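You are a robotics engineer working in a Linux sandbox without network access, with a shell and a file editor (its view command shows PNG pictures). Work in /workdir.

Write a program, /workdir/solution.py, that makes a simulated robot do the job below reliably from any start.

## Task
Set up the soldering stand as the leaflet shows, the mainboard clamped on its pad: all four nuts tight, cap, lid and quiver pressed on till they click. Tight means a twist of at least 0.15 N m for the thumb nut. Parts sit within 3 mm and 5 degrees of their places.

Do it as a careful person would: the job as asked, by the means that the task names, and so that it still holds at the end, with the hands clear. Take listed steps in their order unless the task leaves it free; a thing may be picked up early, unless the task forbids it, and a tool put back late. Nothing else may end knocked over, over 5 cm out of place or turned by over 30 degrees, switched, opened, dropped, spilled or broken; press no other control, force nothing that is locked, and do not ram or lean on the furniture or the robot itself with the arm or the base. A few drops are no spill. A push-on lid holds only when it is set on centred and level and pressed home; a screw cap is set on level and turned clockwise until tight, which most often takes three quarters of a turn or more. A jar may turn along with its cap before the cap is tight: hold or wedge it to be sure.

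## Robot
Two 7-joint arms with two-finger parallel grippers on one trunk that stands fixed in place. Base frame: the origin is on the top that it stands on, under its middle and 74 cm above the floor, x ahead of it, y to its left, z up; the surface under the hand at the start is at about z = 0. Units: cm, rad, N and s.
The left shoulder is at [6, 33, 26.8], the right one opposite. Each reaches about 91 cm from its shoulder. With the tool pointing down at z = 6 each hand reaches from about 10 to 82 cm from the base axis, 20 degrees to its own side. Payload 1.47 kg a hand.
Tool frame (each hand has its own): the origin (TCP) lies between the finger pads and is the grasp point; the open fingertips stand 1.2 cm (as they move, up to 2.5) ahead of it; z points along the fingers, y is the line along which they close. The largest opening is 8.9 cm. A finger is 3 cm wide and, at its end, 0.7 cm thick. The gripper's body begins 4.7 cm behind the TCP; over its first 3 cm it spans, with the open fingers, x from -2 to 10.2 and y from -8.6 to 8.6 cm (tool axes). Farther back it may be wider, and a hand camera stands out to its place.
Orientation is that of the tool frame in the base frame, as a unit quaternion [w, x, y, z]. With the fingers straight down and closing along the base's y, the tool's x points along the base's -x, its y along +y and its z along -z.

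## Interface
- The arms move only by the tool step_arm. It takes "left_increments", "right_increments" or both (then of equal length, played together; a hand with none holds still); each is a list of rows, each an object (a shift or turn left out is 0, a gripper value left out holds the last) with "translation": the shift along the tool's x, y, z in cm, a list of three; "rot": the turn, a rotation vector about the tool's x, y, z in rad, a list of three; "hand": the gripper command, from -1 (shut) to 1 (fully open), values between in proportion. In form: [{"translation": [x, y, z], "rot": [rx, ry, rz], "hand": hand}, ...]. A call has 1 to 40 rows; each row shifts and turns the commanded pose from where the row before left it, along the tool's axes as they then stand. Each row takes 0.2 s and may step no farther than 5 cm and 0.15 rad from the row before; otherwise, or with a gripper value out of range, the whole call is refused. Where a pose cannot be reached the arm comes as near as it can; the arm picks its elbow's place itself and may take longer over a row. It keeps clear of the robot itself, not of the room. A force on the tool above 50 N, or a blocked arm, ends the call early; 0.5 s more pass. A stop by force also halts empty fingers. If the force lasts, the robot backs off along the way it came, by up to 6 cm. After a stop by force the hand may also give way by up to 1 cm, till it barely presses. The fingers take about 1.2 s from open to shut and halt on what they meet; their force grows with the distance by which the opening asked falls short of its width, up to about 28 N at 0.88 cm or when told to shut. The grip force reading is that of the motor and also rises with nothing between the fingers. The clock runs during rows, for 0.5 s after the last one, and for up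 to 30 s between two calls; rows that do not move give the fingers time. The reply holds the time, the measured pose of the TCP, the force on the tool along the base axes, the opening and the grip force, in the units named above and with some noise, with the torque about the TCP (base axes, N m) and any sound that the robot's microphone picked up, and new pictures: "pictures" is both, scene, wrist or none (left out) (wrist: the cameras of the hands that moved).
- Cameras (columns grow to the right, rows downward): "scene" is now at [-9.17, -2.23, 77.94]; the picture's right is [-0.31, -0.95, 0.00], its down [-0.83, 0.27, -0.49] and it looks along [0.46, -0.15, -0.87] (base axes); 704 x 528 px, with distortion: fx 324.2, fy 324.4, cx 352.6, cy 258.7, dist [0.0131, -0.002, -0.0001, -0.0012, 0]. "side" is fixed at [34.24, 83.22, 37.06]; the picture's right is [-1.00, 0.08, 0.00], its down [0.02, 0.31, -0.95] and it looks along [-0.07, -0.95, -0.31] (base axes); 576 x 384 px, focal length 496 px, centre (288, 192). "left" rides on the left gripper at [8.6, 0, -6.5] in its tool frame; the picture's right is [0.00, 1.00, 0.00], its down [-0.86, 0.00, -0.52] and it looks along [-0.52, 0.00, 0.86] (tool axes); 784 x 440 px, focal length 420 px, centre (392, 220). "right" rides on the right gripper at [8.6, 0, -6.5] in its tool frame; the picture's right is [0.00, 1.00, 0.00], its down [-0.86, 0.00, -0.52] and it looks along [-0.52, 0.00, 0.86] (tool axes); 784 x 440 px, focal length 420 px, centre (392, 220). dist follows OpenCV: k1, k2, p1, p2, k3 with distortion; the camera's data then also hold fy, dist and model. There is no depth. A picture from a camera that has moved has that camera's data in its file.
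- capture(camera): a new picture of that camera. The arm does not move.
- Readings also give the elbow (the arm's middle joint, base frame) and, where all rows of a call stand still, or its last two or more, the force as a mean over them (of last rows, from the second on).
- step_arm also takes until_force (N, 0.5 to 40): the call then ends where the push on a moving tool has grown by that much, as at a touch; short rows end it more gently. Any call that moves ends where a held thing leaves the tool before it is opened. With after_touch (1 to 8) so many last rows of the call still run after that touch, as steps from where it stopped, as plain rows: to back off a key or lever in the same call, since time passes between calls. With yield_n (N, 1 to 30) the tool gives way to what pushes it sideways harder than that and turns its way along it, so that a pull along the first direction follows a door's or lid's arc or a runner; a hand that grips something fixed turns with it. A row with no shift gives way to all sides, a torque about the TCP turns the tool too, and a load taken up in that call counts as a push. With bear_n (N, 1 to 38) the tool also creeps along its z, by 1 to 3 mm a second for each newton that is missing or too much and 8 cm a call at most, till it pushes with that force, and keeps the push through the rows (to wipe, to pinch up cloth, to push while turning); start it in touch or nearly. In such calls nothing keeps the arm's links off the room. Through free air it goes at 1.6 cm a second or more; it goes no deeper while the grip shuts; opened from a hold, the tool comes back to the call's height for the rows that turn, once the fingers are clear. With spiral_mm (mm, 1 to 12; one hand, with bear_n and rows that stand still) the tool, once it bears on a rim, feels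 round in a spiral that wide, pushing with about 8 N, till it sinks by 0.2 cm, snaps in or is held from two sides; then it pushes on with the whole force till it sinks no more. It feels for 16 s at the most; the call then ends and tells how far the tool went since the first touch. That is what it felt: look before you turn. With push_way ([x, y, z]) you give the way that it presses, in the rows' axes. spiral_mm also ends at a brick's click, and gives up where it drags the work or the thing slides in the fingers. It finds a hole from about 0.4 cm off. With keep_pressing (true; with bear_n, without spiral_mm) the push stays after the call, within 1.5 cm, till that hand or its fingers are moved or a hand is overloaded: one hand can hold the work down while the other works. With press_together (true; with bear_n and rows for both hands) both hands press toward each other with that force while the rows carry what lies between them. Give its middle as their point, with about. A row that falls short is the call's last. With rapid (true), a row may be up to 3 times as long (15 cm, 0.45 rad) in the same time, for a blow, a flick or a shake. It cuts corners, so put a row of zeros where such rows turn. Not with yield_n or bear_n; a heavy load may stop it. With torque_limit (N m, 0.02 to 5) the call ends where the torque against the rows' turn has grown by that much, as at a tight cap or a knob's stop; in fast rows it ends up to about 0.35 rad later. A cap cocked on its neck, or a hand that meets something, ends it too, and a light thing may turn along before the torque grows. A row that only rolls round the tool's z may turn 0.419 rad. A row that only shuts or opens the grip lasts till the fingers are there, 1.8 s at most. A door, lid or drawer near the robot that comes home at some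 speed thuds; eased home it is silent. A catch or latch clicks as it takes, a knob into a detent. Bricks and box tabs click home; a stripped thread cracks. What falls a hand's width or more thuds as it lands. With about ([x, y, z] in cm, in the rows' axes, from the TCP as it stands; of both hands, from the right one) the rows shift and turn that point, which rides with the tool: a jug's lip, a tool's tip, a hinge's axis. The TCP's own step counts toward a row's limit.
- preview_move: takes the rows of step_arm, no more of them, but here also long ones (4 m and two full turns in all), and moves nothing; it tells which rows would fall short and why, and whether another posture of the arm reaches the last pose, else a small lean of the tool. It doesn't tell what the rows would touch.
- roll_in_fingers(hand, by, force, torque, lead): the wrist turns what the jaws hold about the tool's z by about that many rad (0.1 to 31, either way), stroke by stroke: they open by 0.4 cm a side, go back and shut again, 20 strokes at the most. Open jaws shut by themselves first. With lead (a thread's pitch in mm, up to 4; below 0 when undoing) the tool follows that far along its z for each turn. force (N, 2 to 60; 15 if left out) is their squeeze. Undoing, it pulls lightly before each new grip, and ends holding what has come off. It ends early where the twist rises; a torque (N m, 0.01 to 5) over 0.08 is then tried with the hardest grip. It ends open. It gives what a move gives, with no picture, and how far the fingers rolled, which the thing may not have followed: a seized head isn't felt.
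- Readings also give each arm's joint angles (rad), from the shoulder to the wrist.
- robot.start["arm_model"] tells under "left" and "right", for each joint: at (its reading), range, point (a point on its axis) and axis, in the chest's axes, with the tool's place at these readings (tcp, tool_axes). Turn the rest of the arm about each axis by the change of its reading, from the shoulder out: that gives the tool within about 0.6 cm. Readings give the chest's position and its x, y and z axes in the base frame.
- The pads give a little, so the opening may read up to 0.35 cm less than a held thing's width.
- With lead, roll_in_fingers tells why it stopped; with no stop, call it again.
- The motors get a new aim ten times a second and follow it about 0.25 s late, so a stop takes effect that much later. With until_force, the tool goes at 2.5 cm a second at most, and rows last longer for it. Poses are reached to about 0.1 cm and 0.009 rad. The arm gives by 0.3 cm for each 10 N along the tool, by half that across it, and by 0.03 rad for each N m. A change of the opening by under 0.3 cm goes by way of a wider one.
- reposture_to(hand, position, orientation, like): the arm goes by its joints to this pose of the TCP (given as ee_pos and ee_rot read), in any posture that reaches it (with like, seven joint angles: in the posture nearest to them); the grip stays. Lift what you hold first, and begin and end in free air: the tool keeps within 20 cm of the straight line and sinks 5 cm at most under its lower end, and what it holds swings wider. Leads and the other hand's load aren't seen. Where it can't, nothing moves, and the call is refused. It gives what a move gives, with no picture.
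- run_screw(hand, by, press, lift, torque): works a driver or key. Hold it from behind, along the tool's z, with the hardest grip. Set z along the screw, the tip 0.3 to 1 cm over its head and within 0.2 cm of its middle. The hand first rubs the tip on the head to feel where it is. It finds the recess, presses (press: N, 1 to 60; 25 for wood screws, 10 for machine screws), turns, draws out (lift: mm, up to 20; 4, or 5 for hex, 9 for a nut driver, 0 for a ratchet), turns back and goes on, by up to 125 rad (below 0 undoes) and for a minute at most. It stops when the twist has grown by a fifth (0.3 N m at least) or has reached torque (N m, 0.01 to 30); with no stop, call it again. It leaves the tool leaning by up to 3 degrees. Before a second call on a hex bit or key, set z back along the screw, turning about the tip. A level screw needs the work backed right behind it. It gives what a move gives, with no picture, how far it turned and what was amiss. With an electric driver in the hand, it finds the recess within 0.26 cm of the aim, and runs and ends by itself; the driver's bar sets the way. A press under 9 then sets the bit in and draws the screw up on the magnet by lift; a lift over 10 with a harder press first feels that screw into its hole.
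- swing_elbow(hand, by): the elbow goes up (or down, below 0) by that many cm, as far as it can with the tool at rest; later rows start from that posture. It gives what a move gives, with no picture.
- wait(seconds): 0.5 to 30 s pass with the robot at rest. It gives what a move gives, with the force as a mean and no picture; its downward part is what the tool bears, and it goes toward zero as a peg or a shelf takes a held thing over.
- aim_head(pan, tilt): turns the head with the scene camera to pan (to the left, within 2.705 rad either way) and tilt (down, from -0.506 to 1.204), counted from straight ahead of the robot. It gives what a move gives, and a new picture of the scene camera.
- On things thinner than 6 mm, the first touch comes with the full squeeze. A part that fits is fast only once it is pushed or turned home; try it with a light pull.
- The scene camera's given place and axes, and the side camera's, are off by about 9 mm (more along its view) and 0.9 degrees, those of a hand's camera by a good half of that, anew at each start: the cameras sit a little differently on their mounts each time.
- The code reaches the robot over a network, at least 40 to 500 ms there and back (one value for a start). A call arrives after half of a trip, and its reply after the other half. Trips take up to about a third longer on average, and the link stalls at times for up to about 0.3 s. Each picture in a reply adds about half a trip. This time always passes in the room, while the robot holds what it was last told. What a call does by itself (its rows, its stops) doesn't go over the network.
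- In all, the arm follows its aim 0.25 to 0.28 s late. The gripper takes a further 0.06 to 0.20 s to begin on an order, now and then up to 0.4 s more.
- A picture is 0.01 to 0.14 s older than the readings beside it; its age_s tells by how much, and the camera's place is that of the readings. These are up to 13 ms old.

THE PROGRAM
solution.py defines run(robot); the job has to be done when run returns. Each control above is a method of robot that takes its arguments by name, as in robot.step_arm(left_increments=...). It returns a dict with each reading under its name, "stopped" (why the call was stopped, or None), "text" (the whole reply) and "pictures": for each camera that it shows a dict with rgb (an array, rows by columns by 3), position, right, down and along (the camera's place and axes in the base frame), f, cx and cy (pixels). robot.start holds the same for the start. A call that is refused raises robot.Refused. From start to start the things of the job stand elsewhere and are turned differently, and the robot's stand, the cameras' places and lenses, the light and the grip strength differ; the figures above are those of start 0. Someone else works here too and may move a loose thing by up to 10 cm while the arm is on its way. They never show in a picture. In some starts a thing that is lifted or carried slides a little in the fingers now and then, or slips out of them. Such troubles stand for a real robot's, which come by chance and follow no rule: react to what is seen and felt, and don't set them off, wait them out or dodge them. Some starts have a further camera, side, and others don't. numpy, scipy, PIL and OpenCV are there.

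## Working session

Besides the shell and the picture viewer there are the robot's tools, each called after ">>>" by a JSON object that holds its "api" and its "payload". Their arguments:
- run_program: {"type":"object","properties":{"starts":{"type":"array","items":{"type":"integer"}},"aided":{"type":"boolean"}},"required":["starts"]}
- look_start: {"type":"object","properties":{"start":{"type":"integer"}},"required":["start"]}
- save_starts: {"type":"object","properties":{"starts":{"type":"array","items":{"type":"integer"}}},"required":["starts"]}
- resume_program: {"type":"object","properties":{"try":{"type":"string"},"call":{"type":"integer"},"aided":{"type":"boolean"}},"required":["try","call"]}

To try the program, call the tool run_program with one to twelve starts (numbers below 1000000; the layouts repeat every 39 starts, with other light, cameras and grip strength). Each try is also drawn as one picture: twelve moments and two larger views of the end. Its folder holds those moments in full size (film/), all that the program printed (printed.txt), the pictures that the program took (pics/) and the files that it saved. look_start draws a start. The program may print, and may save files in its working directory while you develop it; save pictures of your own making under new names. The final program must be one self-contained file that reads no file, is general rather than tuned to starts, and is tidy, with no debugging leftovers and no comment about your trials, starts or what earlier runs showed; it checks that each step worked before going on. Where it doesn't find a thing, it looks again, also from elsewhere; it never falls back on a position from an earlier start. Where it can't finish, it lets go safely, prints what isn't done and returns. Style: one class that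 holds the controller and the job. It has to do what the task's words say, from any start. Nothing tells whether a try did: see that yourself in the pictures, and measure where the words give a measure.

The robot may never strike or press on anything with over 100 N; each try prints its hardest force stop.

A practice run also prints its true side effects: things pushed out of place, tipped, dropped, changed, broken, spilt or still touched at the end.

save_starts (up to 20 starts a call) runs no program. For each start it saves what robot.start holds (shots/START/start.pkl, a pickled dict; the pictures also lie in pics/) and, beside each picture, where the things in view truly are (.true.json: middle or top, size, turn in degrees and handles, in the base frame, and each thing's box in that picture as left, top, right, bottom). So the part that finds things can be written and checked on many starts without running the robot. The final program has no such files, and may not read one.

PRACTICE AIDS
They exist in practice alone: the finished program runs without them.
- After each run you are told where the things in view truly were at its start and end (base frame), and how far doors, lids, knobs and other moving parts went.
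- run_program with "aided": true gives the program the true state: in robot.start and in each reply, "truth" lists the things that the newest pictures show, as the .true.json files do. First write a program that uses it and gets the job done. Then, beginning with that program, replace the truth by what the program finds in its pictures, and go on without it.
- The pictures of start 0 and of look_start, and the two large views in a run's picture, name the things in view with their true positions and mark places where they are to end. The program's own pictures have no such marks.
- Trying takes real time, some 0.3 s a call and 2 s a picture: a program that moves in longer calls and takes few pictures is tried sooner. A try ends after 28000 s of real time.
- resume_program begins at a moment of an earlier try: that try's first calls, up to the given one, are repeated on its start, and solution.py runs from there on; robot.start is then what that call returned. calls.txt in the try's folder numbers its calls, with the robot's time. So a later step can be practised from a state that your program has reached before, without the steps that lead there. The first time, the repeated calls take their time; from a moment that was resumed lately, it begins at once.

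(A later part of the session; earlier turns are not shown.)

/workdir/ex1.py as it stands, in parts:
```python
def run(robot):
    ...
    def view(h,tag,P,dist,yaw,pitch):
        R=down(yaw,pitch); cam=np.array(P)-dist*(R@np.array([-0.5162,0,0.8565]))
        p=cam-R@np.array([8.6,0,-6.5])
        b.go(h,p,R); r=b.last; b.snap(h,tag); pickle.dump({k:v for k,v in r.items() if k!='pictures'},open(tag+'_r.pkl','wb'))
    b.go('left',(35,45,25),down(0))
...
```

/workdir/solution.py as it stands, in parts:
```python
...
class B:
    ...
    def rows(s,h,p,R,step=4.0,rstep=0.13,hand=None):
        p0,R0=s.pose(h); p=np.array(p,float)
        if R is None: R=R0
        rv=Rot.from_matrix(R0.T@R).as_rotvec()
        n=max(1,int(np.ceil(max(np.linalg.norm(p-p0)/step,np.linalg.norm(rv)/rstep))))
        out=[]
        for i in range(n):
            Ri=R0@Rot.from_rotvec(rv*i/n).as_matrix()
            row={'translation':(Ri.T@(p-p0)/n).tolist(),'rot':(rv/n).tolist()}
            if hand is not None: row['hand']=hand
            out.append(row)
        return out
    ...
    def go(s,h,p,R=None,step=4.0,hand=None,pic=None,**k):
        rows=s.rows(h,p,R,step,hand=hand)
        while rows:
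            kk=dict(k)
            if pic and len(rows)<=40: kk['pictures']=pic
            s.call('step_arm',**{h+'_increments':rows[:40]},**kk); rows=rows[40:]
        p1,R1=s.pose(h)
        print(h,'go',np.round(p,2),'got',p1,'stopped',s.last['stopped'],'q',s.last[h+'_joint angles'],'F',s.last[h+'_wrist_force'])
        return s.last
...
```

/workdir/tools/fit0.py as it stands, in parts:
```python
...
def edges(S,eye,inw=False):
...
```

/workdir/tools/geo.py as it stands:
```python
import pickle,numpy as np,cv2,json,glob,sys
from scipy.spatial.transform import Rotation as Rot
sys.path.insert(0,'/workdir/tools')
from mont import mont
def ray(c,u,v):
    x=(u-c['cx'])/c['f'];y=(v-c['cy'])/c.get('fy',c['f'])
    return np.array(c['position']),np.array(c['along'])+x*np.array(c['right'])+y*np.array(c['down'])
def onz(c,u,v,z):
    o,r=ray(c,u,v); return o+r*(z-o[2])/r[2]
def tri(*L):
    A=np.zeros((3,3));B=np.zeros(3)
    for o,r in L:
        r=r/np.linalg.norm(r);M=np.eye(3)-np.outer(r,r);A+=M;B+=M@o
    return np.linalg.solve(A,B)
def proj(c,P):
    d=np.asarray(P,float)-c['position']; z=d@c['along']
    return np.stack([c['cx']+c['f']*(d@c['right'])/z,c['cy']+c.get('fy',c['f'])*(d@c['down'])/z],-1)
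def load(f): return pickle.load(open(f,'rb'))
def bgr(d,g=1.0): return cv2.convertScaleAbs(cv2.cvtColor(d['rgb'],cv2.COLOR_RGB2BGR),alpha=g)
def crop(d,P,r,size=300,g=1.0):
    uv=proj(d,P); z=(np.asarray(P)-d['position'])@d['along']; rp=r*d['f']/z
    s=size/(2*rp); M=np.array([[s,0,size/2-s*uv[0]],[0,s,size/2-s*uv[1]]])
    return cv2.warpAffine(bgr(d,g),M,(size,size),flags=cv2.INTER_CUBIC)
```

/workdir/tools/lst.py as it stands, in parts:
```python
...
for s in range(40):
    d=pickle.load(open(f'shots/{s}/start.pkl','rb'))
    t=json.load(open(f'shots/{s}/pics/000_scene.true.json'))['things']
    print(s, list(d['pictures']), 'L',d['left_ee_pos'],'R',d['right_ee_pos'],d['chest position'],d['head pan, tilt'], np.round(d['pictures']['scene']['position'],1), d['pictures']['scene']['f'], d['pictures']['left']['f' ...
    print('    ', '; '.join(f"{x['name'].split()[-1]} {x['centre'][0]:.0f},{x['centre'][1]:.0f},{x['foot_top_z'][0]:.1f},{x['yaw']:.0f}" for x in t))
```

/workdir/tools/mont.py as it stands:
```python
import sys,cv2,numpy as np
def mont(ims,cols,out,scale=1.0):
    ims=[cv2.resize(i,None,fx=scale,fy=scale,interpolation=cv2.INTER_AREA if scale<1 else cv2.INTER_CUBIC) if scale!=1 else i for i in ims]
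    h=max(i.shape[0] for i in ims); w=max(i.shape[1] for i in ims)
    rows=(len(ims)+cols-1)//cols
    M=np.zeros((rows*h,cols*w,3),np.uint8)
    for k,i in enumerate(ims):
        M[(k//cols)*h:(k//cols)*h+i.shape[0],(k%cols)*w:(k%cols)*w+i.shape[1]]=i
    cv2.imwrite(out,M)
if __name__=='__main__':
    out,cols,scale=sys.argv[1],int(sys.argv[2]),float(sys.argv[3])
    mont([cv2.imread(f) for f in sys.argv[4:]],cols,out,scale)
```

View /workdir/view/a.png

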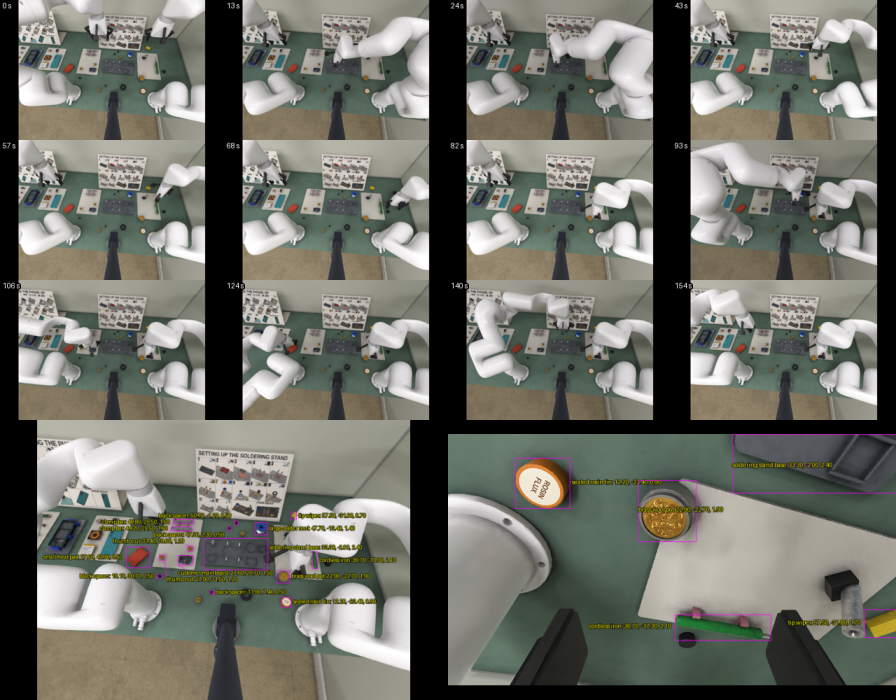

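```bash
cd /workdir; cat > tools/room0.py <<'E'
import sys; sys.path.insert(0,'tools')
from geo import *
xs=np.arange(90,-15,-.5);ys=np.arange(90,-100,-.5)
X,Y=np.meshgrid(xs,ys,indexing='ij');P=np.stack([X,Y,0*X],-1)
ims=[]
for s in range(39):
    c=load(f'shots/{s}/start.pkl')['pictures']['scene']
    R=np.array([c['right'],c['down'],c['along']]);K=np.array([[c['f'],0,c['cx']],[0,c['fy'],c['cy']],[0,0,1]])
    uv=cv2.projectPoints((P.reshape(-1,3)-c['position'])@R.T,np.zeros(3),np.zeros(3),K,c['dist'])[0].reshape(*X.shape,2).astype(np.float32)
    im=cv2.remap(c['rgb'],uv[...,0],uv[...,1],cv2.INTER_LINEAR)
    L=np.log(cv2.GaussianBlur(im.astype(np.float32),(0,0),.8)+2);ch=L[...,[0,2]]-L[...,1:2]
    near=(X>8)&(X<45)&(abs(Y)<45)&(ch[...,0]<-.15)
    ref=np.median(ch[near],0);m=np.linalg.norm(ch-ref,axis=2)<.13
    if s%5==0: print(s,np.median(im[near],0),ref.round(2))
    o=im[...,::-1].copy();o[m]=o[m]*.6+np.array([0,100,0])
    cv2.putText(o,str(s),(5,200),0,.6,(255,255,255),2)
    ims.append(o)
mont([ims[i] for i in (2,4,7,10,15,18,20,24,28,29,32,37)],3,'view/a.png')
E
python3 tools/room0.py
```

```text
0 [45. 80. 79.] [-0.39 -0.03]
5 [65. 82. 69.] [-0.22 -0.16]
10 [61. 75. 63.] [-0.2  -0.17]
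15 [63. 77. 66.] [-0.19 -0.15]
20 [68. 84. 74.] [-0.16 -0.13]
25 [76. 92. 83.] [-0.19 -0.1 ]
30 [65. 76. 60.] [-0.15 -0.23]
35 [71. 85. 73.] [-0.16 -0.14]
```

View /workdir/view/a.png

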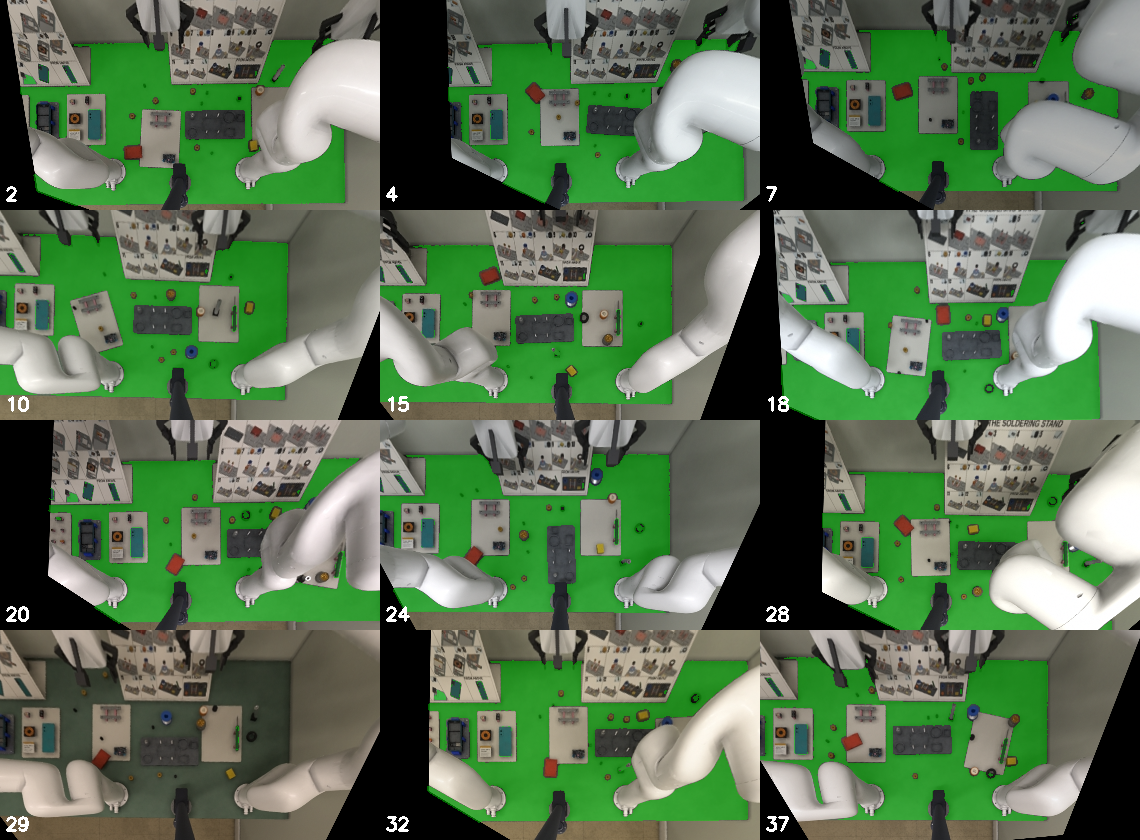

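```bash
mkdir -p /workdir/src; cd /workdir; cat > src/00_head.py <<'E'
"""Set up the soldering stand as its leaflet shows.

The head camera measures the room; the hand cameras find the parts by colour
and fit solid models to their edges.  Lengths are cm, angles rad, forces N, and
poses are 4 x 4 matrices in the robot's base frame unless said otherwise.
"""
from collections import namedtuple
from types import SimpleNamespace

import cv2
import numpy as np
from scipy import ndimage
from scipy.spatial.transform import Rotation

ARMS = ("left", "right")
UP = np.array([0.0, 0.0, 1.0])


def frame(position=(0, 0, 0), turn=(0, 0, 0)):
    """Pose from a position and a rotation vector."""
    pose = np.eye(4)
    pose[:3, :3] = cv2.Rodrigues(np.array(turn, float))[0]
    pose[:3, 3] = position
    return pose


def inverse(pose):
    out = np.eye(4)
    out[:3, :3] = pose[:3, :3].T
    out[:3, 3] = -pose[:3, :3].T @ pose[:3, 3]
    return out


def carry(pose, points):
    return np.asarray(points, float) @ pose[:3, :3].T + pose[:3, 3]


def shifted(pose, shift):
    return frame(shift) @ pose


def turn_of(pose):
    return Rotation.from_matrix(pose[:3, :3]).as_rotvec()


def unit(vector):
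    return vector / (np.linalg.norm(vector, axis=-1, keepdims=True) + 1e-12)


def wrap(angle):
    return (angle + np.pi) % (2 * np.pi) - np.pi


def tilt_of(pose):
    return np.arccos(np.clip(pose[2, 2], -1, 1))


def yaw_of(pose):
    return np.arctan2(pose[1, 0] - pose[0, 1], pose[0, 0] + pose[1, 1])


def hand_down(position, yaw, lean=0.0):
    """Tool pose with the fingers down; a positive lean lifts the camera's side."""
    return frame(position, (0, 0, yaw)) @ frame(turn=(0, np.pi + lean, 0))


def fingertip(width):
    """How far the fingertips stand ahead of the TCP at this opening."""
    return np.sqrt(5.5 ** 2 - (width / 2 - 0.8) ** 2) - 2.98


# ---------------------------------------------------------------- the robot

OPEN = 8.88
CAMERA_LEAN = np.arctan2(0.5167, 0.8562)
CAMERA_MOUNT = (frame((8.62, 0, -6.55), (0, -CAMERA_LEAN, 0))
                @ frame(turn=(0, 0, np.pi / 2)))
TRAVEL_HEIGHT = 14.0

# Balls (x, y, z, radius) that cover the links.  Those of the arm are given by
# link for the upright arm, from the shoulder; those of the hand in tool axes.
LINK_BALLS = {
    2: [(0, 0, 12, 7.5), (0, 0, 21, 7.0)],
    3: [(5.25, 0, 29.3, 9.5)],
    4: [(-1, 0, 37, 7.5), (-2.5, 0, 46, 5.5), (-2.5, 0, 55, 6.0)],
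    5: [(-2.5, 0, 63.6, 7.5)],
    6: [(-10.1, 0, 64, 5.5), (-10.1, 0, 71, 4.5)],
}
HAND_BALLS = np.array([
    (0, 0, -13, 4.3), (0, 0, -8.5, 3.8), (0, 6.3, -6, 2.4), (0, -6.3, -6, 2.4),
    (0, 3.5, -7.5, 2.5), (0, -3.5, -7.5, 2.5), (8.6, 0, -7, 2.5), (5.5, 0, -10, 2.5),
    (0, 4.5, -2.5, 1.8), (0, -4.5, -2.5, 1.8)], float)
# Upright capsules (from, to, radius): the two arm bases and the head's column.
COLUMNS = [((6, 33, 0), (6, 33, 27), 7.0), ((6, -33, 0), (6, -33, 27), 7.0),
           ((0, 0, 0), (0, 0, 10), 3.5), ((0, 0, 10), (-14, 0, 75), 3.5)]
# An easel leans back by this much for each cm of its height.
EASEL_SLOPE, EASEL_HEIGHT = 0.46, 32.0

E
cat > src/20_motion.py <<'E'
class SolderingStand:
    """The controller of both arms and the job they do."""

    def __init__(self, robot):
        self.robot = robot
        self.now = robot.start
        self.chains = {arm: self.read_chain(arm) for arm in ARMS}
        self.room = None
        self.offset = {arm: np.zeros(3) for arm in ARMS}
        self.mount = {arm: np.eye(4) for arm in ARMS}
        self.setup()

    # ------------------------------------------------------------ kinematics

    def read_chain(self, arm):
        """Joint axes, tool pose and covering balls of the upright arm."""
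        model = self.robot.start["arm_model"][arm]
        moved = frame(self.robot.start["chest position"])
        points, axes = [], []
        for point, axis, angle in zip(model["point"], model["axis"], model["at"]):
            axis = unit(np.array(axis, float))
            points.append(carry(moved, point))
            axes.append(moved[:3, :3] @ axis)
            moved = moved @ frame(point, -angle * axis) @ frame(-np.array(point))
        tool = frame(model["tcp"], Rotation.from_matrix(np.transpose(model["tool_axes"])).as_rotvec())
        tool = moved @ tool
        balls = {link: np.array(rows, float) + [*points[0], 0] for link, rows in LINK_BALLS.items()}
        balls[7] = np.c_[carry(tool, HAND_BALLS[:, :3]), HAND_BALLS[:, 3]]
        return SimpleNamespace(points=np.array(points), axes=np.array(axes), tool=tool,
                               balls=balls, limits=np.array(model["range"]))

    def links(self, arm, joints):
        """How each link has moved from the upright arm."""
        chain = self.chains[arm]
        moved = [np.eye(4)]
        for point, axis, angle in zip(chain.points, chain.axes, joints):
            step = frame(turn=angle * axis)
            step[:3, 3] = point - step[:3, :3] @ point
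            moved.append(moved[-1] @ step)
        return np.array(moved)

    def tool_at(self, arm, joints):
        return self.links(arm, joints)[7] @ self.chains[arm].tool

    def balls(self, arm, joints):
        moved = self.links(arm, joints)
        return np.vstack([np.c_[carry(moved[link], rows[:, :3]), rows[:, 3]]
                          for link, rows in self.chains[arm].balls.items()])

    def solve(self, arm, pose, swivel=0.0, seed=None):
        """Elbow-up joints for a tool pose with the third joint at swivel, or None."""
        chain = self.chains[arm]
        if seed is None:
            wrist = carry(pose, (0, 0, -24.7)) - chain.points[0]
            bearing = np.arctan2(wrist[1], wrist[0])
            stretch = np.clip(np.hypot(*wrist[:2]) / 60, 0.2, 1.1)
            joints = np.array([bearing * chain.axes[0, 2] - 0.7 * swivel, 1.7 * stretch - 1.1, swivel,
                               3.3 - 1.9 * stretch, 0, 0.9, 0])
            joints[6] = yaw_of(inverse(self.tool_at(arm, joints)) @ pose) * self.roll_sign(arm)
        else:
            joints = np.array(seed, float)
        free = [0, 1, 3, 4, 5, 6]
        for _ in range(30):
            moved = self.links(arm, joints)
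            tool = moved[7] @ chain.tool
            error = np.r_[pose[:3, 3] - tool[:3, 3], 30 * turn_of(pose @ inverse(tool))]
            if np.abs(error).max() < 0.01:
                joints[[0, 4, 6]] = wrap(joints[[0, 4, 6]])
                inside = (joints > chain.limits[:, 0] + 0.04) & (joints < chain.limits[:, 1] - 0.04)
                return joints if inside.all() and joints[3] < 3.08 else None
            axes = np.einsum("nij,nj->ni", moved[:7, :3, :3], chain.axes)
            points = np.einsum("nij,nj->ni", moved[:7, :3, :3], chain.points) + moved[:7, :3, 3]
            rates = np.c_[np.cross(axes, tool[:3, 3] - points), 30 * axes][free].T
            step = np.linalg.solve(rates.T @ rates + 0.5 * np.eye(6), rates.T @ error)
            joints[free] += step / max(1.0, np.abs(step).max() / 0.5)
        return None

    def roll_sign(self, arm):
        chain = self.chains[arm]
        return np.sign(chain.axes[6] @ chain.tool[:3, 2])

    # -------------------------------------------------------------- clearance

    def room_gap(self, points):
        """Distance of points from the walls and the easels."""
        x, y, z = np.moveaxis(points, -1, 0)
        gap = np.minimum(self.room.back - x, y - self.room.right)
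        for front, low, high in self.room.easels:
            ahead = (front + EASEL_SLOPE * z - x) / np.hypot(1, EASEL_SLOPE)
            outside = np.stack([ahead, np.maximum(low - y, y - high), z - EASEL_HEIGHT])
            gap = np.minimum(gap, np.linalg.norm(np.maximum(outside, 0), axis=0)
                             + np.minimum(outside.max(0), 0))
        return gap

    @staticmethod
    def column_gap(points, columns=COLUMNS):
        gaps = []
        for start, end, radius in columns:
            start, along = np.array(start, float), np.subtract(end, start)
            share = np.clip((points - start) @ along / (along @ along), 0, 1)
            gaps.append(np.linalg.norm(points - start - share[..., None] * along, axis=-1) - radius)
        return np.min(gaps, axis=0)

    def clearance(self, arm, joints):
        """Least distance of the arm from the room, the columns and the other arm."""
        balls = self.balls(arm, joints)
        points, radii = balls[:, :3], balls[:, 3]
        other = self.other(arm)
        theirs = self.balls(other, self.joints(other))
        gaps = [np.linalg.norm(points[:, None] - theirs[:, :3], axis=2) - theirs[:, 3] - radii[:, None],
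                self.column_gap(points[2:]) - radii[2:], points[:, 2] - radii + 1.0]
        if self.room:
            gaps.append(self.room_gap(points) - radii)
        return min(gap.min() for gap in gaps)

    def posture(self, arm, pose, margin=0.5):
        """The posture for a tool pose that keeps best clear, and its clearance."""
        best = (None, -np.inf)
        for swivel in (0.0, 0.5, -0.5, 1.0, -1.0):
            joints = self.solve(arm, pose, swivel)
            if joints is None:
                if swivel == 0.0 and np.linalg.norm(pose[:2, 3] - self.chains[arm].points[0, :2]) > 55:
                    break
                continue
            gap = self.clearance(arm, joints)
            if gap > best[1] + 0.5:
                best = (joints, gap)
            if gap > margin + 1.5:
                break
        return best if best[1] > margin else (None, best[1])

    def way_is_free(self, arm, start, end, floor):
        """Whether the joints may go straight from start to end, the tool above floor."""
        need = min(0.3, self.clearance(arm, start) - 0.3)
        ends = [self.tool_at(arm, joints)[:3, 3] for joints in (start, end)]
        for share in np.linspace(0, 1, 4 + int(8 * np.abs(end - start).max()))[1:-1]:
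            joints = start + share * (end - start)
            place = self.tool_at(arm, joints)[:3, 3]
            astray = np.linalg.norm(place - ends[0] - share * (ends[1] - ends[0]))
            if place[2] < floor or astray > 16 or self.clearance(arm, joints) < need:
                return False
        return True

    # ----------------------------------------------------------------- moving

    @staticmethod
    def other(arm):
        return ARMS[1 - ARMS.index(arm)]

    def joints(self, arm):
        return np.array(self.now[arm + "_joint angles"], float)

    def width(self, arm):
        return self.now[arm + "_width"]

    def pose(self, arm):
        """The tool's pose, in the frame in which its camera is placed."""
        w, x, y, z = self.now[arm + "_ee_rot"]
        return frame(self.now[arm + "_ee_pos"] + self.offset[arm],
                     Rotation.from_quat([x, y, z, w]).as_rotvec())

    def order(self, control, **arguments):
        self.now = getattr(self.robot, control)(**arguments)
        return self.now

    def rows(self, start, end, stride=3.0):
        """Rows that lead the tool straight from one pose to another."""
        change = inverse(start) @ end
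        turn = turn_of(change)
        count = int(max(np.linalg.norm(change[:3, 3]) / stride, np.linalg.norm(turn) / 0.12)) + 1
        return [{"translation": (change[:3, 3] @ frame(turn=turn * i / count)[:3, :3] / count).tolist(),
                 "rot": (turn / count).tolist()} for i in range(count)]

    def play(self, arm, rows, **options):
        for first in range(0, len(rows), 40):
            self.order("step_arm", **{arm + "_increments": rows[first:first + 40]}, **options)
            if self.now["stopped"]:
                break
        return self.now

    def move(self, arm, pose, stride=3.0, **options):
        """A short straight move."""
        return self.play(arm, self.rows(self.pose(arm), pose, stride), **options)

    def rise(self, arm, height=TRAVEL_HEIGHT):
        pose = self.pose(arm)
        if pose[2, 3] < height - 1.0:
            self.move(arm, shifted(pose, (0, 0, height - pose[2, 3])))

    def swing(self, arm, joints):
        """Go by the joints to a posture; tells whether the robot did."""
        pose = self.tool_at(arm, joints)
        x, y, z, w = Rotation.from_matrix(pose[:3, :3]).as_quat().tolist()
        try:
            self.order("reposture_to", hand=arm, position=pose[:3, 3].tolist(),
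                       orientation=[w, x, y, z], like=joints.tolist())
        except self.robot.Refused as refusal:
            self.note("refused", str(refusal)[:200])
            return False
        return not self.now["stopped"] and np.abs(self.joints(arm) - joints).max() < 0.5

    def route(self, arm, start, end):
        """Postures to pass on the way from start to end, or None."""
        floor = min(TRAVEL_HEIGHT - 2.5, *(self.tool_at(arm, q)[2, 3] - 1.0 for q in (start, end)))
        if self.way_is_free(arm, start, end, floor):
            return [end]
        middle = (start + end) / 2
        for lift, pull in ((0.15, 0), (0.35, 0), (0.3, 0.3), (0.1, -0.3), (0.6, 0.3), (0.2, -0.6)):
            for ends in ([middle], [start, end], [start, middle, end]):
                change = np.array([0, -lift, 0, pull - 0.3 * lift, 0, 0.7 * lift - pull, 0])
                change[5] = 1.3 * lift - pull
                way = [start] + [joints + change for joints in ends] + [end]
                if all(q[3] < 3.08 for q in way[1:]) and all(
                        self.way_is_free(arm, a, b, floor) and self.clearance(arm, b) > 0.3
                        for a, b in zip(way, way[1:])):
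                    return way[1:]
        return None

    def travel(self, arm, pose):
        """Bring the tool over the things on the table to a pose; tells whether it got there."""
        high = shifted(pose, (0, 0, max(0.0, TRAVEL_HEIGHT - pose[2, 3])))
        low, _ = self.posture(arm, pose)
        goal = None if low is None else self.solve(arm, high, seed=low)
        if goal is None:
            return False
        self.rise(arm)
        way = self.route(arm, self.joints(arm), goal)
        if way is None:
            rest = self.rest_posture(arm)
            legs = [self.route(arm, self.joints(arm), rest), self.route(arm, rest, goal)]
            if None in legs:
                return False
            way = legs[0] + legs[1]
        if not all(self.swing(arm, joints) for joints in way):
            return False
        if high[2, 3] > pose[2, 3] + 0.05:
            self.move(arm, pose)
        return not self.now["stopped"] and np.linalg.norm(self.pose(arm)[:3, 3] - pose[:3, 3]) < 1.0

    def rest_posture(self, arm):
        """High over its own base, where the arm is in nobody's way."""
        shoulder = self.chains[arm].points[0]
        joints = self.solve(arm, hand_down((shoulder[0] + 26, shoulder[1], 52), np.pi))
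        joints[6] = np.clip(self.joints(arm)[6], -2.9, 2.9)
        return joints

    def park(self, arm):
        rest = self.rest_posture(arm)
        if np.abs(self.joints(arm) - rest).max() < 0.1:
            return True
        self.rise(arm)
        way = self.route(arm, self.joints(arm), rest) or [rest]
        if all(self.swing(arm, joints) for joints in way):
            return True
        self.rise(arm, 40.0)
        return self.swing(arm, rest)

    def grip(self, arm, width, **options):
        """Bring the fingers to an opening, or shut them on what is between them."""
        return self.play(arm, [{"hand": float(np.clip(2 * width / OPEN - 1, -1, 1))}], **options)

    # ---------------------------------------------------------------- the room

    def measure_room(self):
        """Find the two walls and the easels from where the green mat ends."""
        xs, ys = np.arange(-8, 100, 0.5), np.arange(-110, 110, 0.5)
        grid = np.stack([*np.meshgrid(xs, ys, indexing="ij"), np.zeros((len(xs), len(ys)))], -1)
        mat = np.zeros(grid.shape[:2], bool)
        for pan in (0.45, -0.45):
            picture = self.order("aim_head", pan=pan, tilt=1.0)["pictures"]["scene"]
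            mat |= self.mat_in(picture, grid)
        self.room = self.room_from(mat, xs, ys)

    @staticmethod
    def mat_in(picture, grid):
        axes = np.array([picture["right"], picture["down"], picture["along"]])
        local = (grid.reshape(-1, 3) - picture["position"]) @ axes.T
        lens = np.array([[picture["f"], 0, picture["cx"]],
                         [0, picture.get("fy", picture["f"]), picture["cy"]], [0, 0, 1.0]])
        local[:, 2] = np.maximum(local[:, 2], 0.3 * np.linalg.norm(local, axis=1))
        pixels = cv2.projectPoints(local, np.zeros(3), np.zeros(3), lens,
                                   np.array(picture.get("dist", np.zeros(5)), float))[0]
        pixels = pixels.reshape(*grid.shape[:2], 2).astype(np.float32)
        image = cv2.remap(cv2.GaussianBlur(picture["rgb"].astype(np.float32), (0, 0), 0.9),
                          pixels[..., 0], pixels[..., 1], cv2.INTER_LINEAR)
        logs = np.log(image + 2)
        tint = logs[..., [0, 2]] - logs[..., 1:2]
        near = (grid[..., 0] < 50) & (np.abs(grid[..., 1]) < 50) & (image[..., 1] > 10)
        green = near & (tint.sum(-1) < np.percentile(tint[near].sum(-1), 40))
        mat = np.linalg.norm(tint - np.median(tint[green], axis=0), axis=-1) < 0.11
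        mat &= np.abs(logs[..., 1] - np.median(logs[green, 1])) < 0.55
        return ndimage.binary_opening(mat, np.ones((4, 4)))

    @staticmethod
    def room_from(mat, xs, ys):
        labels, _ = ndimage.label(mat)
        sizes = np.bincount(labels.ravel())
        mat &= sizes[labels] > 400
        back = xs[np.flatnonzero(mat.sum(1) > 20).max()]
        right = ys[np.flatnonzero(mat.sum(0) > 30).min()]
        row = np.searchsorted(xs, back - 14)
        covered, _ = ndimage.label(~mat[row - 2:row + 3].any(0) & (ys > right))
        easels = []
        for (span,) in ndimage.find_objects(covered):
            if span.stop - span.start < 40:
                continue
            fronts = [xs[np.flatnonzero(column).max()] for column in mat[:row, span].T if column.any()]
            if not fronts:
                continue
            front = np.percentile(fronts, 60)
            edge = np.searchsorted(xs, front + 2.0)
            sides = np.flatnonzero(~mat[edge:edge + 3, span].any(0)) + span.start
            easels.append((front, ys[sides.min()], ys[sides.max()]))
        return SimpleNamespace(back=back, right=right, easels=easels)

E
cat > ex2.py <<'E'
    def setup(self): pass
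    def note(self,*a): print(round(self.now['t'],1),*a)

def run(robot):
    import pickle
    s=SolderingStand(robot)
    for a in ARMS: print(a,s.park(a),s.joints(a))
    s.measure_room(); print(s.room)
    out={'room':s.room.__dict__,'views':[]}
    for k in range(5):
        y=s.room.right+14+22*k
        arm='right' if y<0 else 'left'
        s.park(s.other(arm))
        cam=hand_down((s.room.back-40,y,46),np.pi/2,-CAMERA_LEAN)
        pose=shifted(cam,cam[:3,3]-(cam@CAMERA_MOUNT)[:3,3])
        ok=s.travel(arm,pose)
        r=s.play(arm,[{}],pictures='wrist')
        print(arm,ok,s.joints(arm),s.pose(arm)[:3,3]-pose[:3,3],r['t'],list(r['pictures']))
        p=r['pictures'].get(arm) or robot.capture(camera=arm)['pictures'][arm]
        out['views'].append(dict(arm=arm,pic=p,now={k:v for k,v in r.items() if k!='pictures'}))
    pickle.dump(out,open('survey.pkl','wb'))
    if EXTRA:
        s.travel('left',hand_down((30,45,35),-np.pi*.75,np.radians(50)));robot.capture(camera='left')
        s.travel('left',hand_down((30,10,20),0.3))
        for d in (2,.3,.1,.05,.03,.02,.02,-.02,-.02,-.05,-.1):
            p0=s.pose('left');r=s.play('left',[{'translation':[d,d,d]}]);p1=s.pose('left')
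            r=s.play('left',[{}]);p2=s.pose('left')
            print(d,(inverse(p0)@p1)[:3,3].round(2),(inverse(p0)@p2)[:3,3].round(2),turn_of(inverse(p0)@p2).round(3))
    print(' '*3000)
E
(cat src/00_head.py src/20_motion.py ex2.py; echo EXTRA=1) > solution.py
cat > tools/t_ik.py <<'E'
import sys,time; sys.path.insert(0,'tools'); sys.path.insert(0,'.')
from geo import load
from solution import *
np.set_printoptions(suppress=True,linewidth=160,precision=2)
R=SimpleNamespace(start=load('shots/10/start.pkl'));s=SolderingStand(R)
for a in ARMS:
    print(a,s.rest_posture(a),s.tool_at(a,s.joints(a))[:3,3],s.pose(a)[:3,3])
    for r in (14,17,20,23,30,50,65,70,75,80):
        t=time.time();o=[s.solve(a,hand_down((6+r*.8,(33-.6*r)*(1 if a=='left' else -1),z),2.)) for z in (3,14)];print(r,*o,round(time.time()-t,3))
print((hand_down((0,0,0),0)@CAMERA_MOUNT), (hand_down((0,0,0),0,-CAMERA_LEAN)@CAMERA_MOUNT)[:3,2])
E
python3 tools/t_ik.py
```

```text
left [ 0.   -0.49  0.    1.63 -0.    2.01 -2.71] [46.28 33.27 24.76] [46.28 33.24 24.78]
14 None None 0.009
17 None None 0.002
20 None [ 0.64 -0.99  0.    3.03 -0.    1.1  -0.5 ] 0.002
23 None [ 0.64 -0.81  0.    2.95 -0.    0.99 -0.5 ] 0.002
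30 [ 0.64 -0.1   0.    2.85 -0.    0.39 -0.5 ] [ 0.64 -0.47  0.    2.75 -0.    0.85 -0.5 ] 0.002
50 [ 0.64  0.41  0.    2.12  0.    0.6  -0.5 ] [ 0.64  0.2   0.    2.06 -0.    0.88 -0.5 ] 0.002
65 [ 0.64  0.85  0.    1.37  0.    0.92 -0.5 ] [ 0.64  0.71  0.    1.29 -0.    1.15 -0.5 ] 0.002
70 [ 0.64  1.08  0.    0.95  0.    1.11 -0.5 ] [ 0.64  0.98  0.    0.81  0.    1.35 -0.5 ] 0.002
75 None None 0.012
80 None None 0.012
right [ 0.   -0.49  0.    1.63 -0.    2.01 -2.63] [ 44.78 -11.23  26.22] [ 44.87 -11.31  26.32]
14 None None 0.002
17 None None 0.002
20 None [ 0.64 -0.99  0.    3.03 -0.    1.1   1.78] 0.002
23 None [ 0.64 -0.81  0.    2.95 -0.    0.99  1.78] 0.002
30 [ 0.64 -0.1   0.    2.85 -0.    0.39  1.78] [ 0.64 -0.47  0.    2.75 -0.    0.85  1.78] 0.002
50 [ 0.64  0.41  0.    2.12 -0.    0.6   1.78] [ 0.64  0.2   0.    2.06 -0.    0.88  1.78] 0.002
65 [ 0.64  0.85  0.    1.37 -0.    0.92  1.78] [ 0.64  0.71  0.    1.29 -0.    1.15  1.78] 0.002
70 [ 0.64  1.08  0.    0.96 -0.    1.11  1.78] [ 0.64  0.98  0.    0.81 -0.    1.35  1.78] 0.002
75 None None 0.012
80 None None 0.014
[[-0.    0.86  0.52 -8.62]
 [ 1.    0.    0.    0.  ]
 [-0.    0.52 -0.86  6.55]
 [ 0.    0.    0.    1.  ]] [ 0.88  0.   -0.47]
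```

```bash
cd /workdir; python3 - <<'E'
s=open('src/20_motion.py').read()
a=s.index("    def solve(self");b=s.index("        free = [0, 1, 3")
s=s[:a]+'''    def seed(self, arm, pose, swivel, flipped):
        """Rough elbow-up joints for a pose; a flipped wrist gets nearer to the shoulder."""
        chain = self.chains[arm]
        wrist = carry(pose, (0, 0, -24.7)) - chain.points[0]
        stretch = np.clip((np.hypot(*wrist[:2]) + 15 * flipped) / 60, 0.2, 1.1)
        joints = np.array([np.arctan2(wrist[1], wrist[0]) * chain.axes[0, 2] - swivel, 1.7 * stretch - 1.1,
                           swivel, 3.3 - 1.9 * stretch, np.pi * flipped, 0.9 - 1.6 * flipped, 0])
        joints[6] = (yaw_of(inverse(self.tool_at(arm, joints)) @ pose)
                     * np.sign(chain.axes[6] @ chain.tool[:3, 2]))
        return joints

    def solve(self, arm, pose, seed):
        """Joints near the seed, and with its third joint, that give a tool pose; or None."""
        chain = self.chains[arm]
        joints = np.array(seed, float)
'''+s[b:]
a=s.index("    def roll_sign");b=s.index("    # -------------------------------------------------------------- clearance")
s=s[:a]+s[b:]
a=s.index("    def posture(self");b=s.index("    # ----------------------------------------------------------------- moving")
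s=s[:a]+'''    def posture(self, arm, poses):
        """Joints for each of some poses near each other, in the clearest posture; and its clearance."""
        best, gap = None, 0.0
        reach = np.linalg.norm(poses[0][:2, 3] - self.chains[arm].points[0, :2])
        for swivel, flipped in POSTURES[:1 if reach > 76 else 5 if reach > 32 else None]:
            way = [self.seed(arm, poses[0], swivel, flipped)]
            for pose in poses:
                way.append(self.solve(arm, pose, way[-1]))
                if way[-1] is None or (len(way) > 2 and np.abs(way[-1] - way[-2]).max() > 2.2):
                    break
            else:
                least = min(self.clearance(arm, joints) for joints in way[1:])
                if least > gap + (0 if best is None else 0.7):
                    best, gap = way[1:], least
                if gap > 1.5:
                    break
        return best, gap

    def way_is_free(self, arm, start, end, floor, need):
        """Whether the joints may go straight from start to end, the tool above floor."""
        shares = np.linspace(0, 1, 4 + int(10 * np.abs(end - start).max()))[1:]
        for share in np.r_[shares[::3], shares[1::3], shares[2::3]]:
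            joints = start + share * (end - start)
            lowest = min(self.tool_at(arm, joints)[2, 3], self.balls(arm, joints)[:, 2].min())
            if lowest < floor or self.clearance(arm, joints) < need:
                return False
        return True

    def route(self, arm, start, end):
        """Postures to pass on a free way from start to end, or None."""
        floor = min(TRAVEL_HEIGHT - 2.0, *(self.tool_at(arm, q)[2, 3] - 1.0 for q in (start, end)))
        need = min(1.0, *(self.clearance(arm, q) - 0.3 for q in (start, end)))
        if self.way_is_free(arm, start, end, floor, need):
            return [end]
        limits = self.chains[arm].limits + [0.08, -0.08]
        dice = np.random.default_rng(0)
        trees = [[[start]], [[end]]]
        for attempt in range(600):
            grown, facing = trees[attempt % 2], trees[1 - attempt % 2]
            aim = start + dice.random() * (end - start)
            aim = np.clip(aim + dice.normal(size=7) * (0.15 + attempt / 500), *limits.T)
            branch = min(grown, key=lambda way: np.abs(way[-1] - aim).sum())
            if not self.way_is_free(arm, branch[-1], aim, floor, need):
                continue
            grown.append(branch + [aim])
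            for twig in (facing[0], min(facing, key=lambda way: np.abs(way[-1] - aim).sum())):
                if self.way_is_free(arm, aim, twig[-1], floor, need):
                    way = grown[-1] + twig[::-1]
                    return self.shortened(arm, way[::-1] if attempt % 2 else way, floor, need)
        return None

    def shortened(self, arm, way, floor, need):
        kept, at = [], 0
        while at < len(way) - 1:
            at = next(k for k in range(len(way) - 1, at, -1)
                      if k == at + 1 or self.way_is_free(arm, way[at], way[k], floor, need))
            kept.append(way[at])
        return kept

'''+s[b:]
a=s.index("    def swing(self");b=s.index("    def grip(self")
s=s[:a]+'''    def swing(self, arm, joints):
        """Go straight by the joints to a posture, in legs that are nearly straight for the tool."""
        start = self.joints(arm)
        ends = [self.tool_at(arm, q)[:3, 3] for q in (start, (start + joints) / 2, joints)]
        if np.linalg.norm(ends[1] - (ends[0] + ends[2]) / 2) > 12 or ends[1][2] < min(ends[0][2], ends[2][2]) - 3:
            return self.swing(arm, (start + joints) / 2) and self.swing(arm, joints)
        pose = self.tool_at(arm, joints)
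        x, y, z, w = Rotation.from_matrix(pose[:3, :3]).as_quat().tolist()
        try:
            self.order("reposture_to", hand=arm, position=pose[:3, 3].tolist(),
                       orientation=[w, x, y, z], like=joints.tolist())
        except self.robot.Refused as refusal:
            self.note("refused", str(refusal)[:200])
            return False
        return not self.now["stopped"] and np.abs(self.joints(arm) - joints).max() < 0.5

    @staticmethod
    def overhead(pose):
        return shifted(pose, (0, 0, max(0.0, TRAVEL_HEIGHT - pose[2, 3])))

    def travel(self, arm, *poses):
        """Bring the tool to the first pose, in a posture that suits all; tells whether it got there."""
        self.park(self.other(arm))
        high = self.overhead(poses[0])
        postures, _ = self.posture(arm, [high, *poses])
        if postures is None:
            return False
        self.rise(arm)
        way = self.route(arm, self.joints(arm), postures[0])
        if way is None or not all(self.swing(arm, joints) for joints in way):
            return False
        if high[2, 3] > poses[0][2, 3] + 0.05:
            self.move(arm, poses[0])
        return not self.now["stopped"] and np.linalg.norm(self.pose(arm)[:3, 3] - poses[0][:3, 3]) < 1.0

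    def park(self, arm):
        """Raise the arm over its own base, where it is in nobody's way."""
        rest = np.r_[REST, np.clip(self.joints(arm)[6], -2.9, 2.9)]
        if np.abs(self.joints(arm) - rest).max() < 0.15:
            return True
        self.rise(arm)
        way = self.route(arm, self.joints(arm), rest)
        if way and all(self.swing(arm, joints) for joints in way):
            return True
        self.rise(arm, 40.0)
        return self.swing(arm, rest)

'''+s[b:]
open('src/20_motion.py','w').write(s)
s=open('src/00_head.py').read()
s=s.replace("TRAVEL_HEIGHT = 14.0\n","""TRAVEL_HEIGHT = 14.0
REST = (0.0, -0.5, 0.0, 1.65, 0.0, 2.0)
# The third joint's angle and whether the wrist is flipped, in order of preference.
POSTURES = [(swivel, False) for swivel in (0.0, 0.5, -0.5, 1.0, -1.0)] + [
    (swivel, True) for swivel in (0.4, -0.4, 0.8, -0.8, 1.3, -1.3)]
""")
open('src/00_head.py','w').write(s)
s=open('ex2.py').read()
s=s.replace("np.pi/2,-CAMERA_LEAN","np.pi/2,CAMERA_LEAN").replace("np.radians(50)","np.radians(-50)").replace("        s.park(s.other(arm))\n","").replace("(30,45,35),-np.pi*.75","(35,45,40),-np.pi*.7")
open('ex2.py','w').write(s)
E
(cat src/00_head.py src/20_motion.py ex2.py; echo EXTRA=1) > solution.py
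cat > tools/t_ik.py <<'E'
import sys,time; sys.path.insert(0,'tools'); sys.path.insert(0,'.')
from geo import load
from solution import *
np.set_printoptions(suppress=True,linewidth=160,precision=2)
R=SimpleNamespace(start=load('shots/10/start.pkl'));s=SolderingStand(R)
s.now['left_joint angles']=np.r_[REST,0]
a='right'
for r in (12,14,17,20,23,26,72,74):
    t=time.time();o,g=s.posture(a,[hand_down((6+r*.8,(33-.6*r)*(1 if a=='left' else -1),z),np.pi+.6) for z in (14,3)]);print(r,*(o or []),round(g,1),round(time.time()-t,3))
    if o: t=time.time();w=s.route(a,s.joints(a),o[0]);print('   ',w and len(w),round(time.time()-t,2))
E
python3 tools/t_ik.py
```

```text
12 0.0 0.076
14 [ 0.02 -0.57  0.4   2.79 -2.87 -0.9   2.73] [ 0.17 -0.14  0.4   2.89 -3.   -0.39  2.97] 1.5 0.032
    1 0.06
17 0.0 0.069
20 0.0 0.063
23 [ 1.76 -1.46 -1.    2.85 -0.99  1.62  0.92] [ 1.37 -0.5  -1.    3.04 -0.86  0.57  0.6 ] 2.5 0.018
    1 0.03
26 [ 0.64 -0.65  0.    2.87 -0.    0.92  0.04] [ 0.64 -0.23  0.    2.99 -0.    0.39  0.04] 3.9 0.003
    1 0.02
72 0.0 0.032
74 0.0 0.034
```

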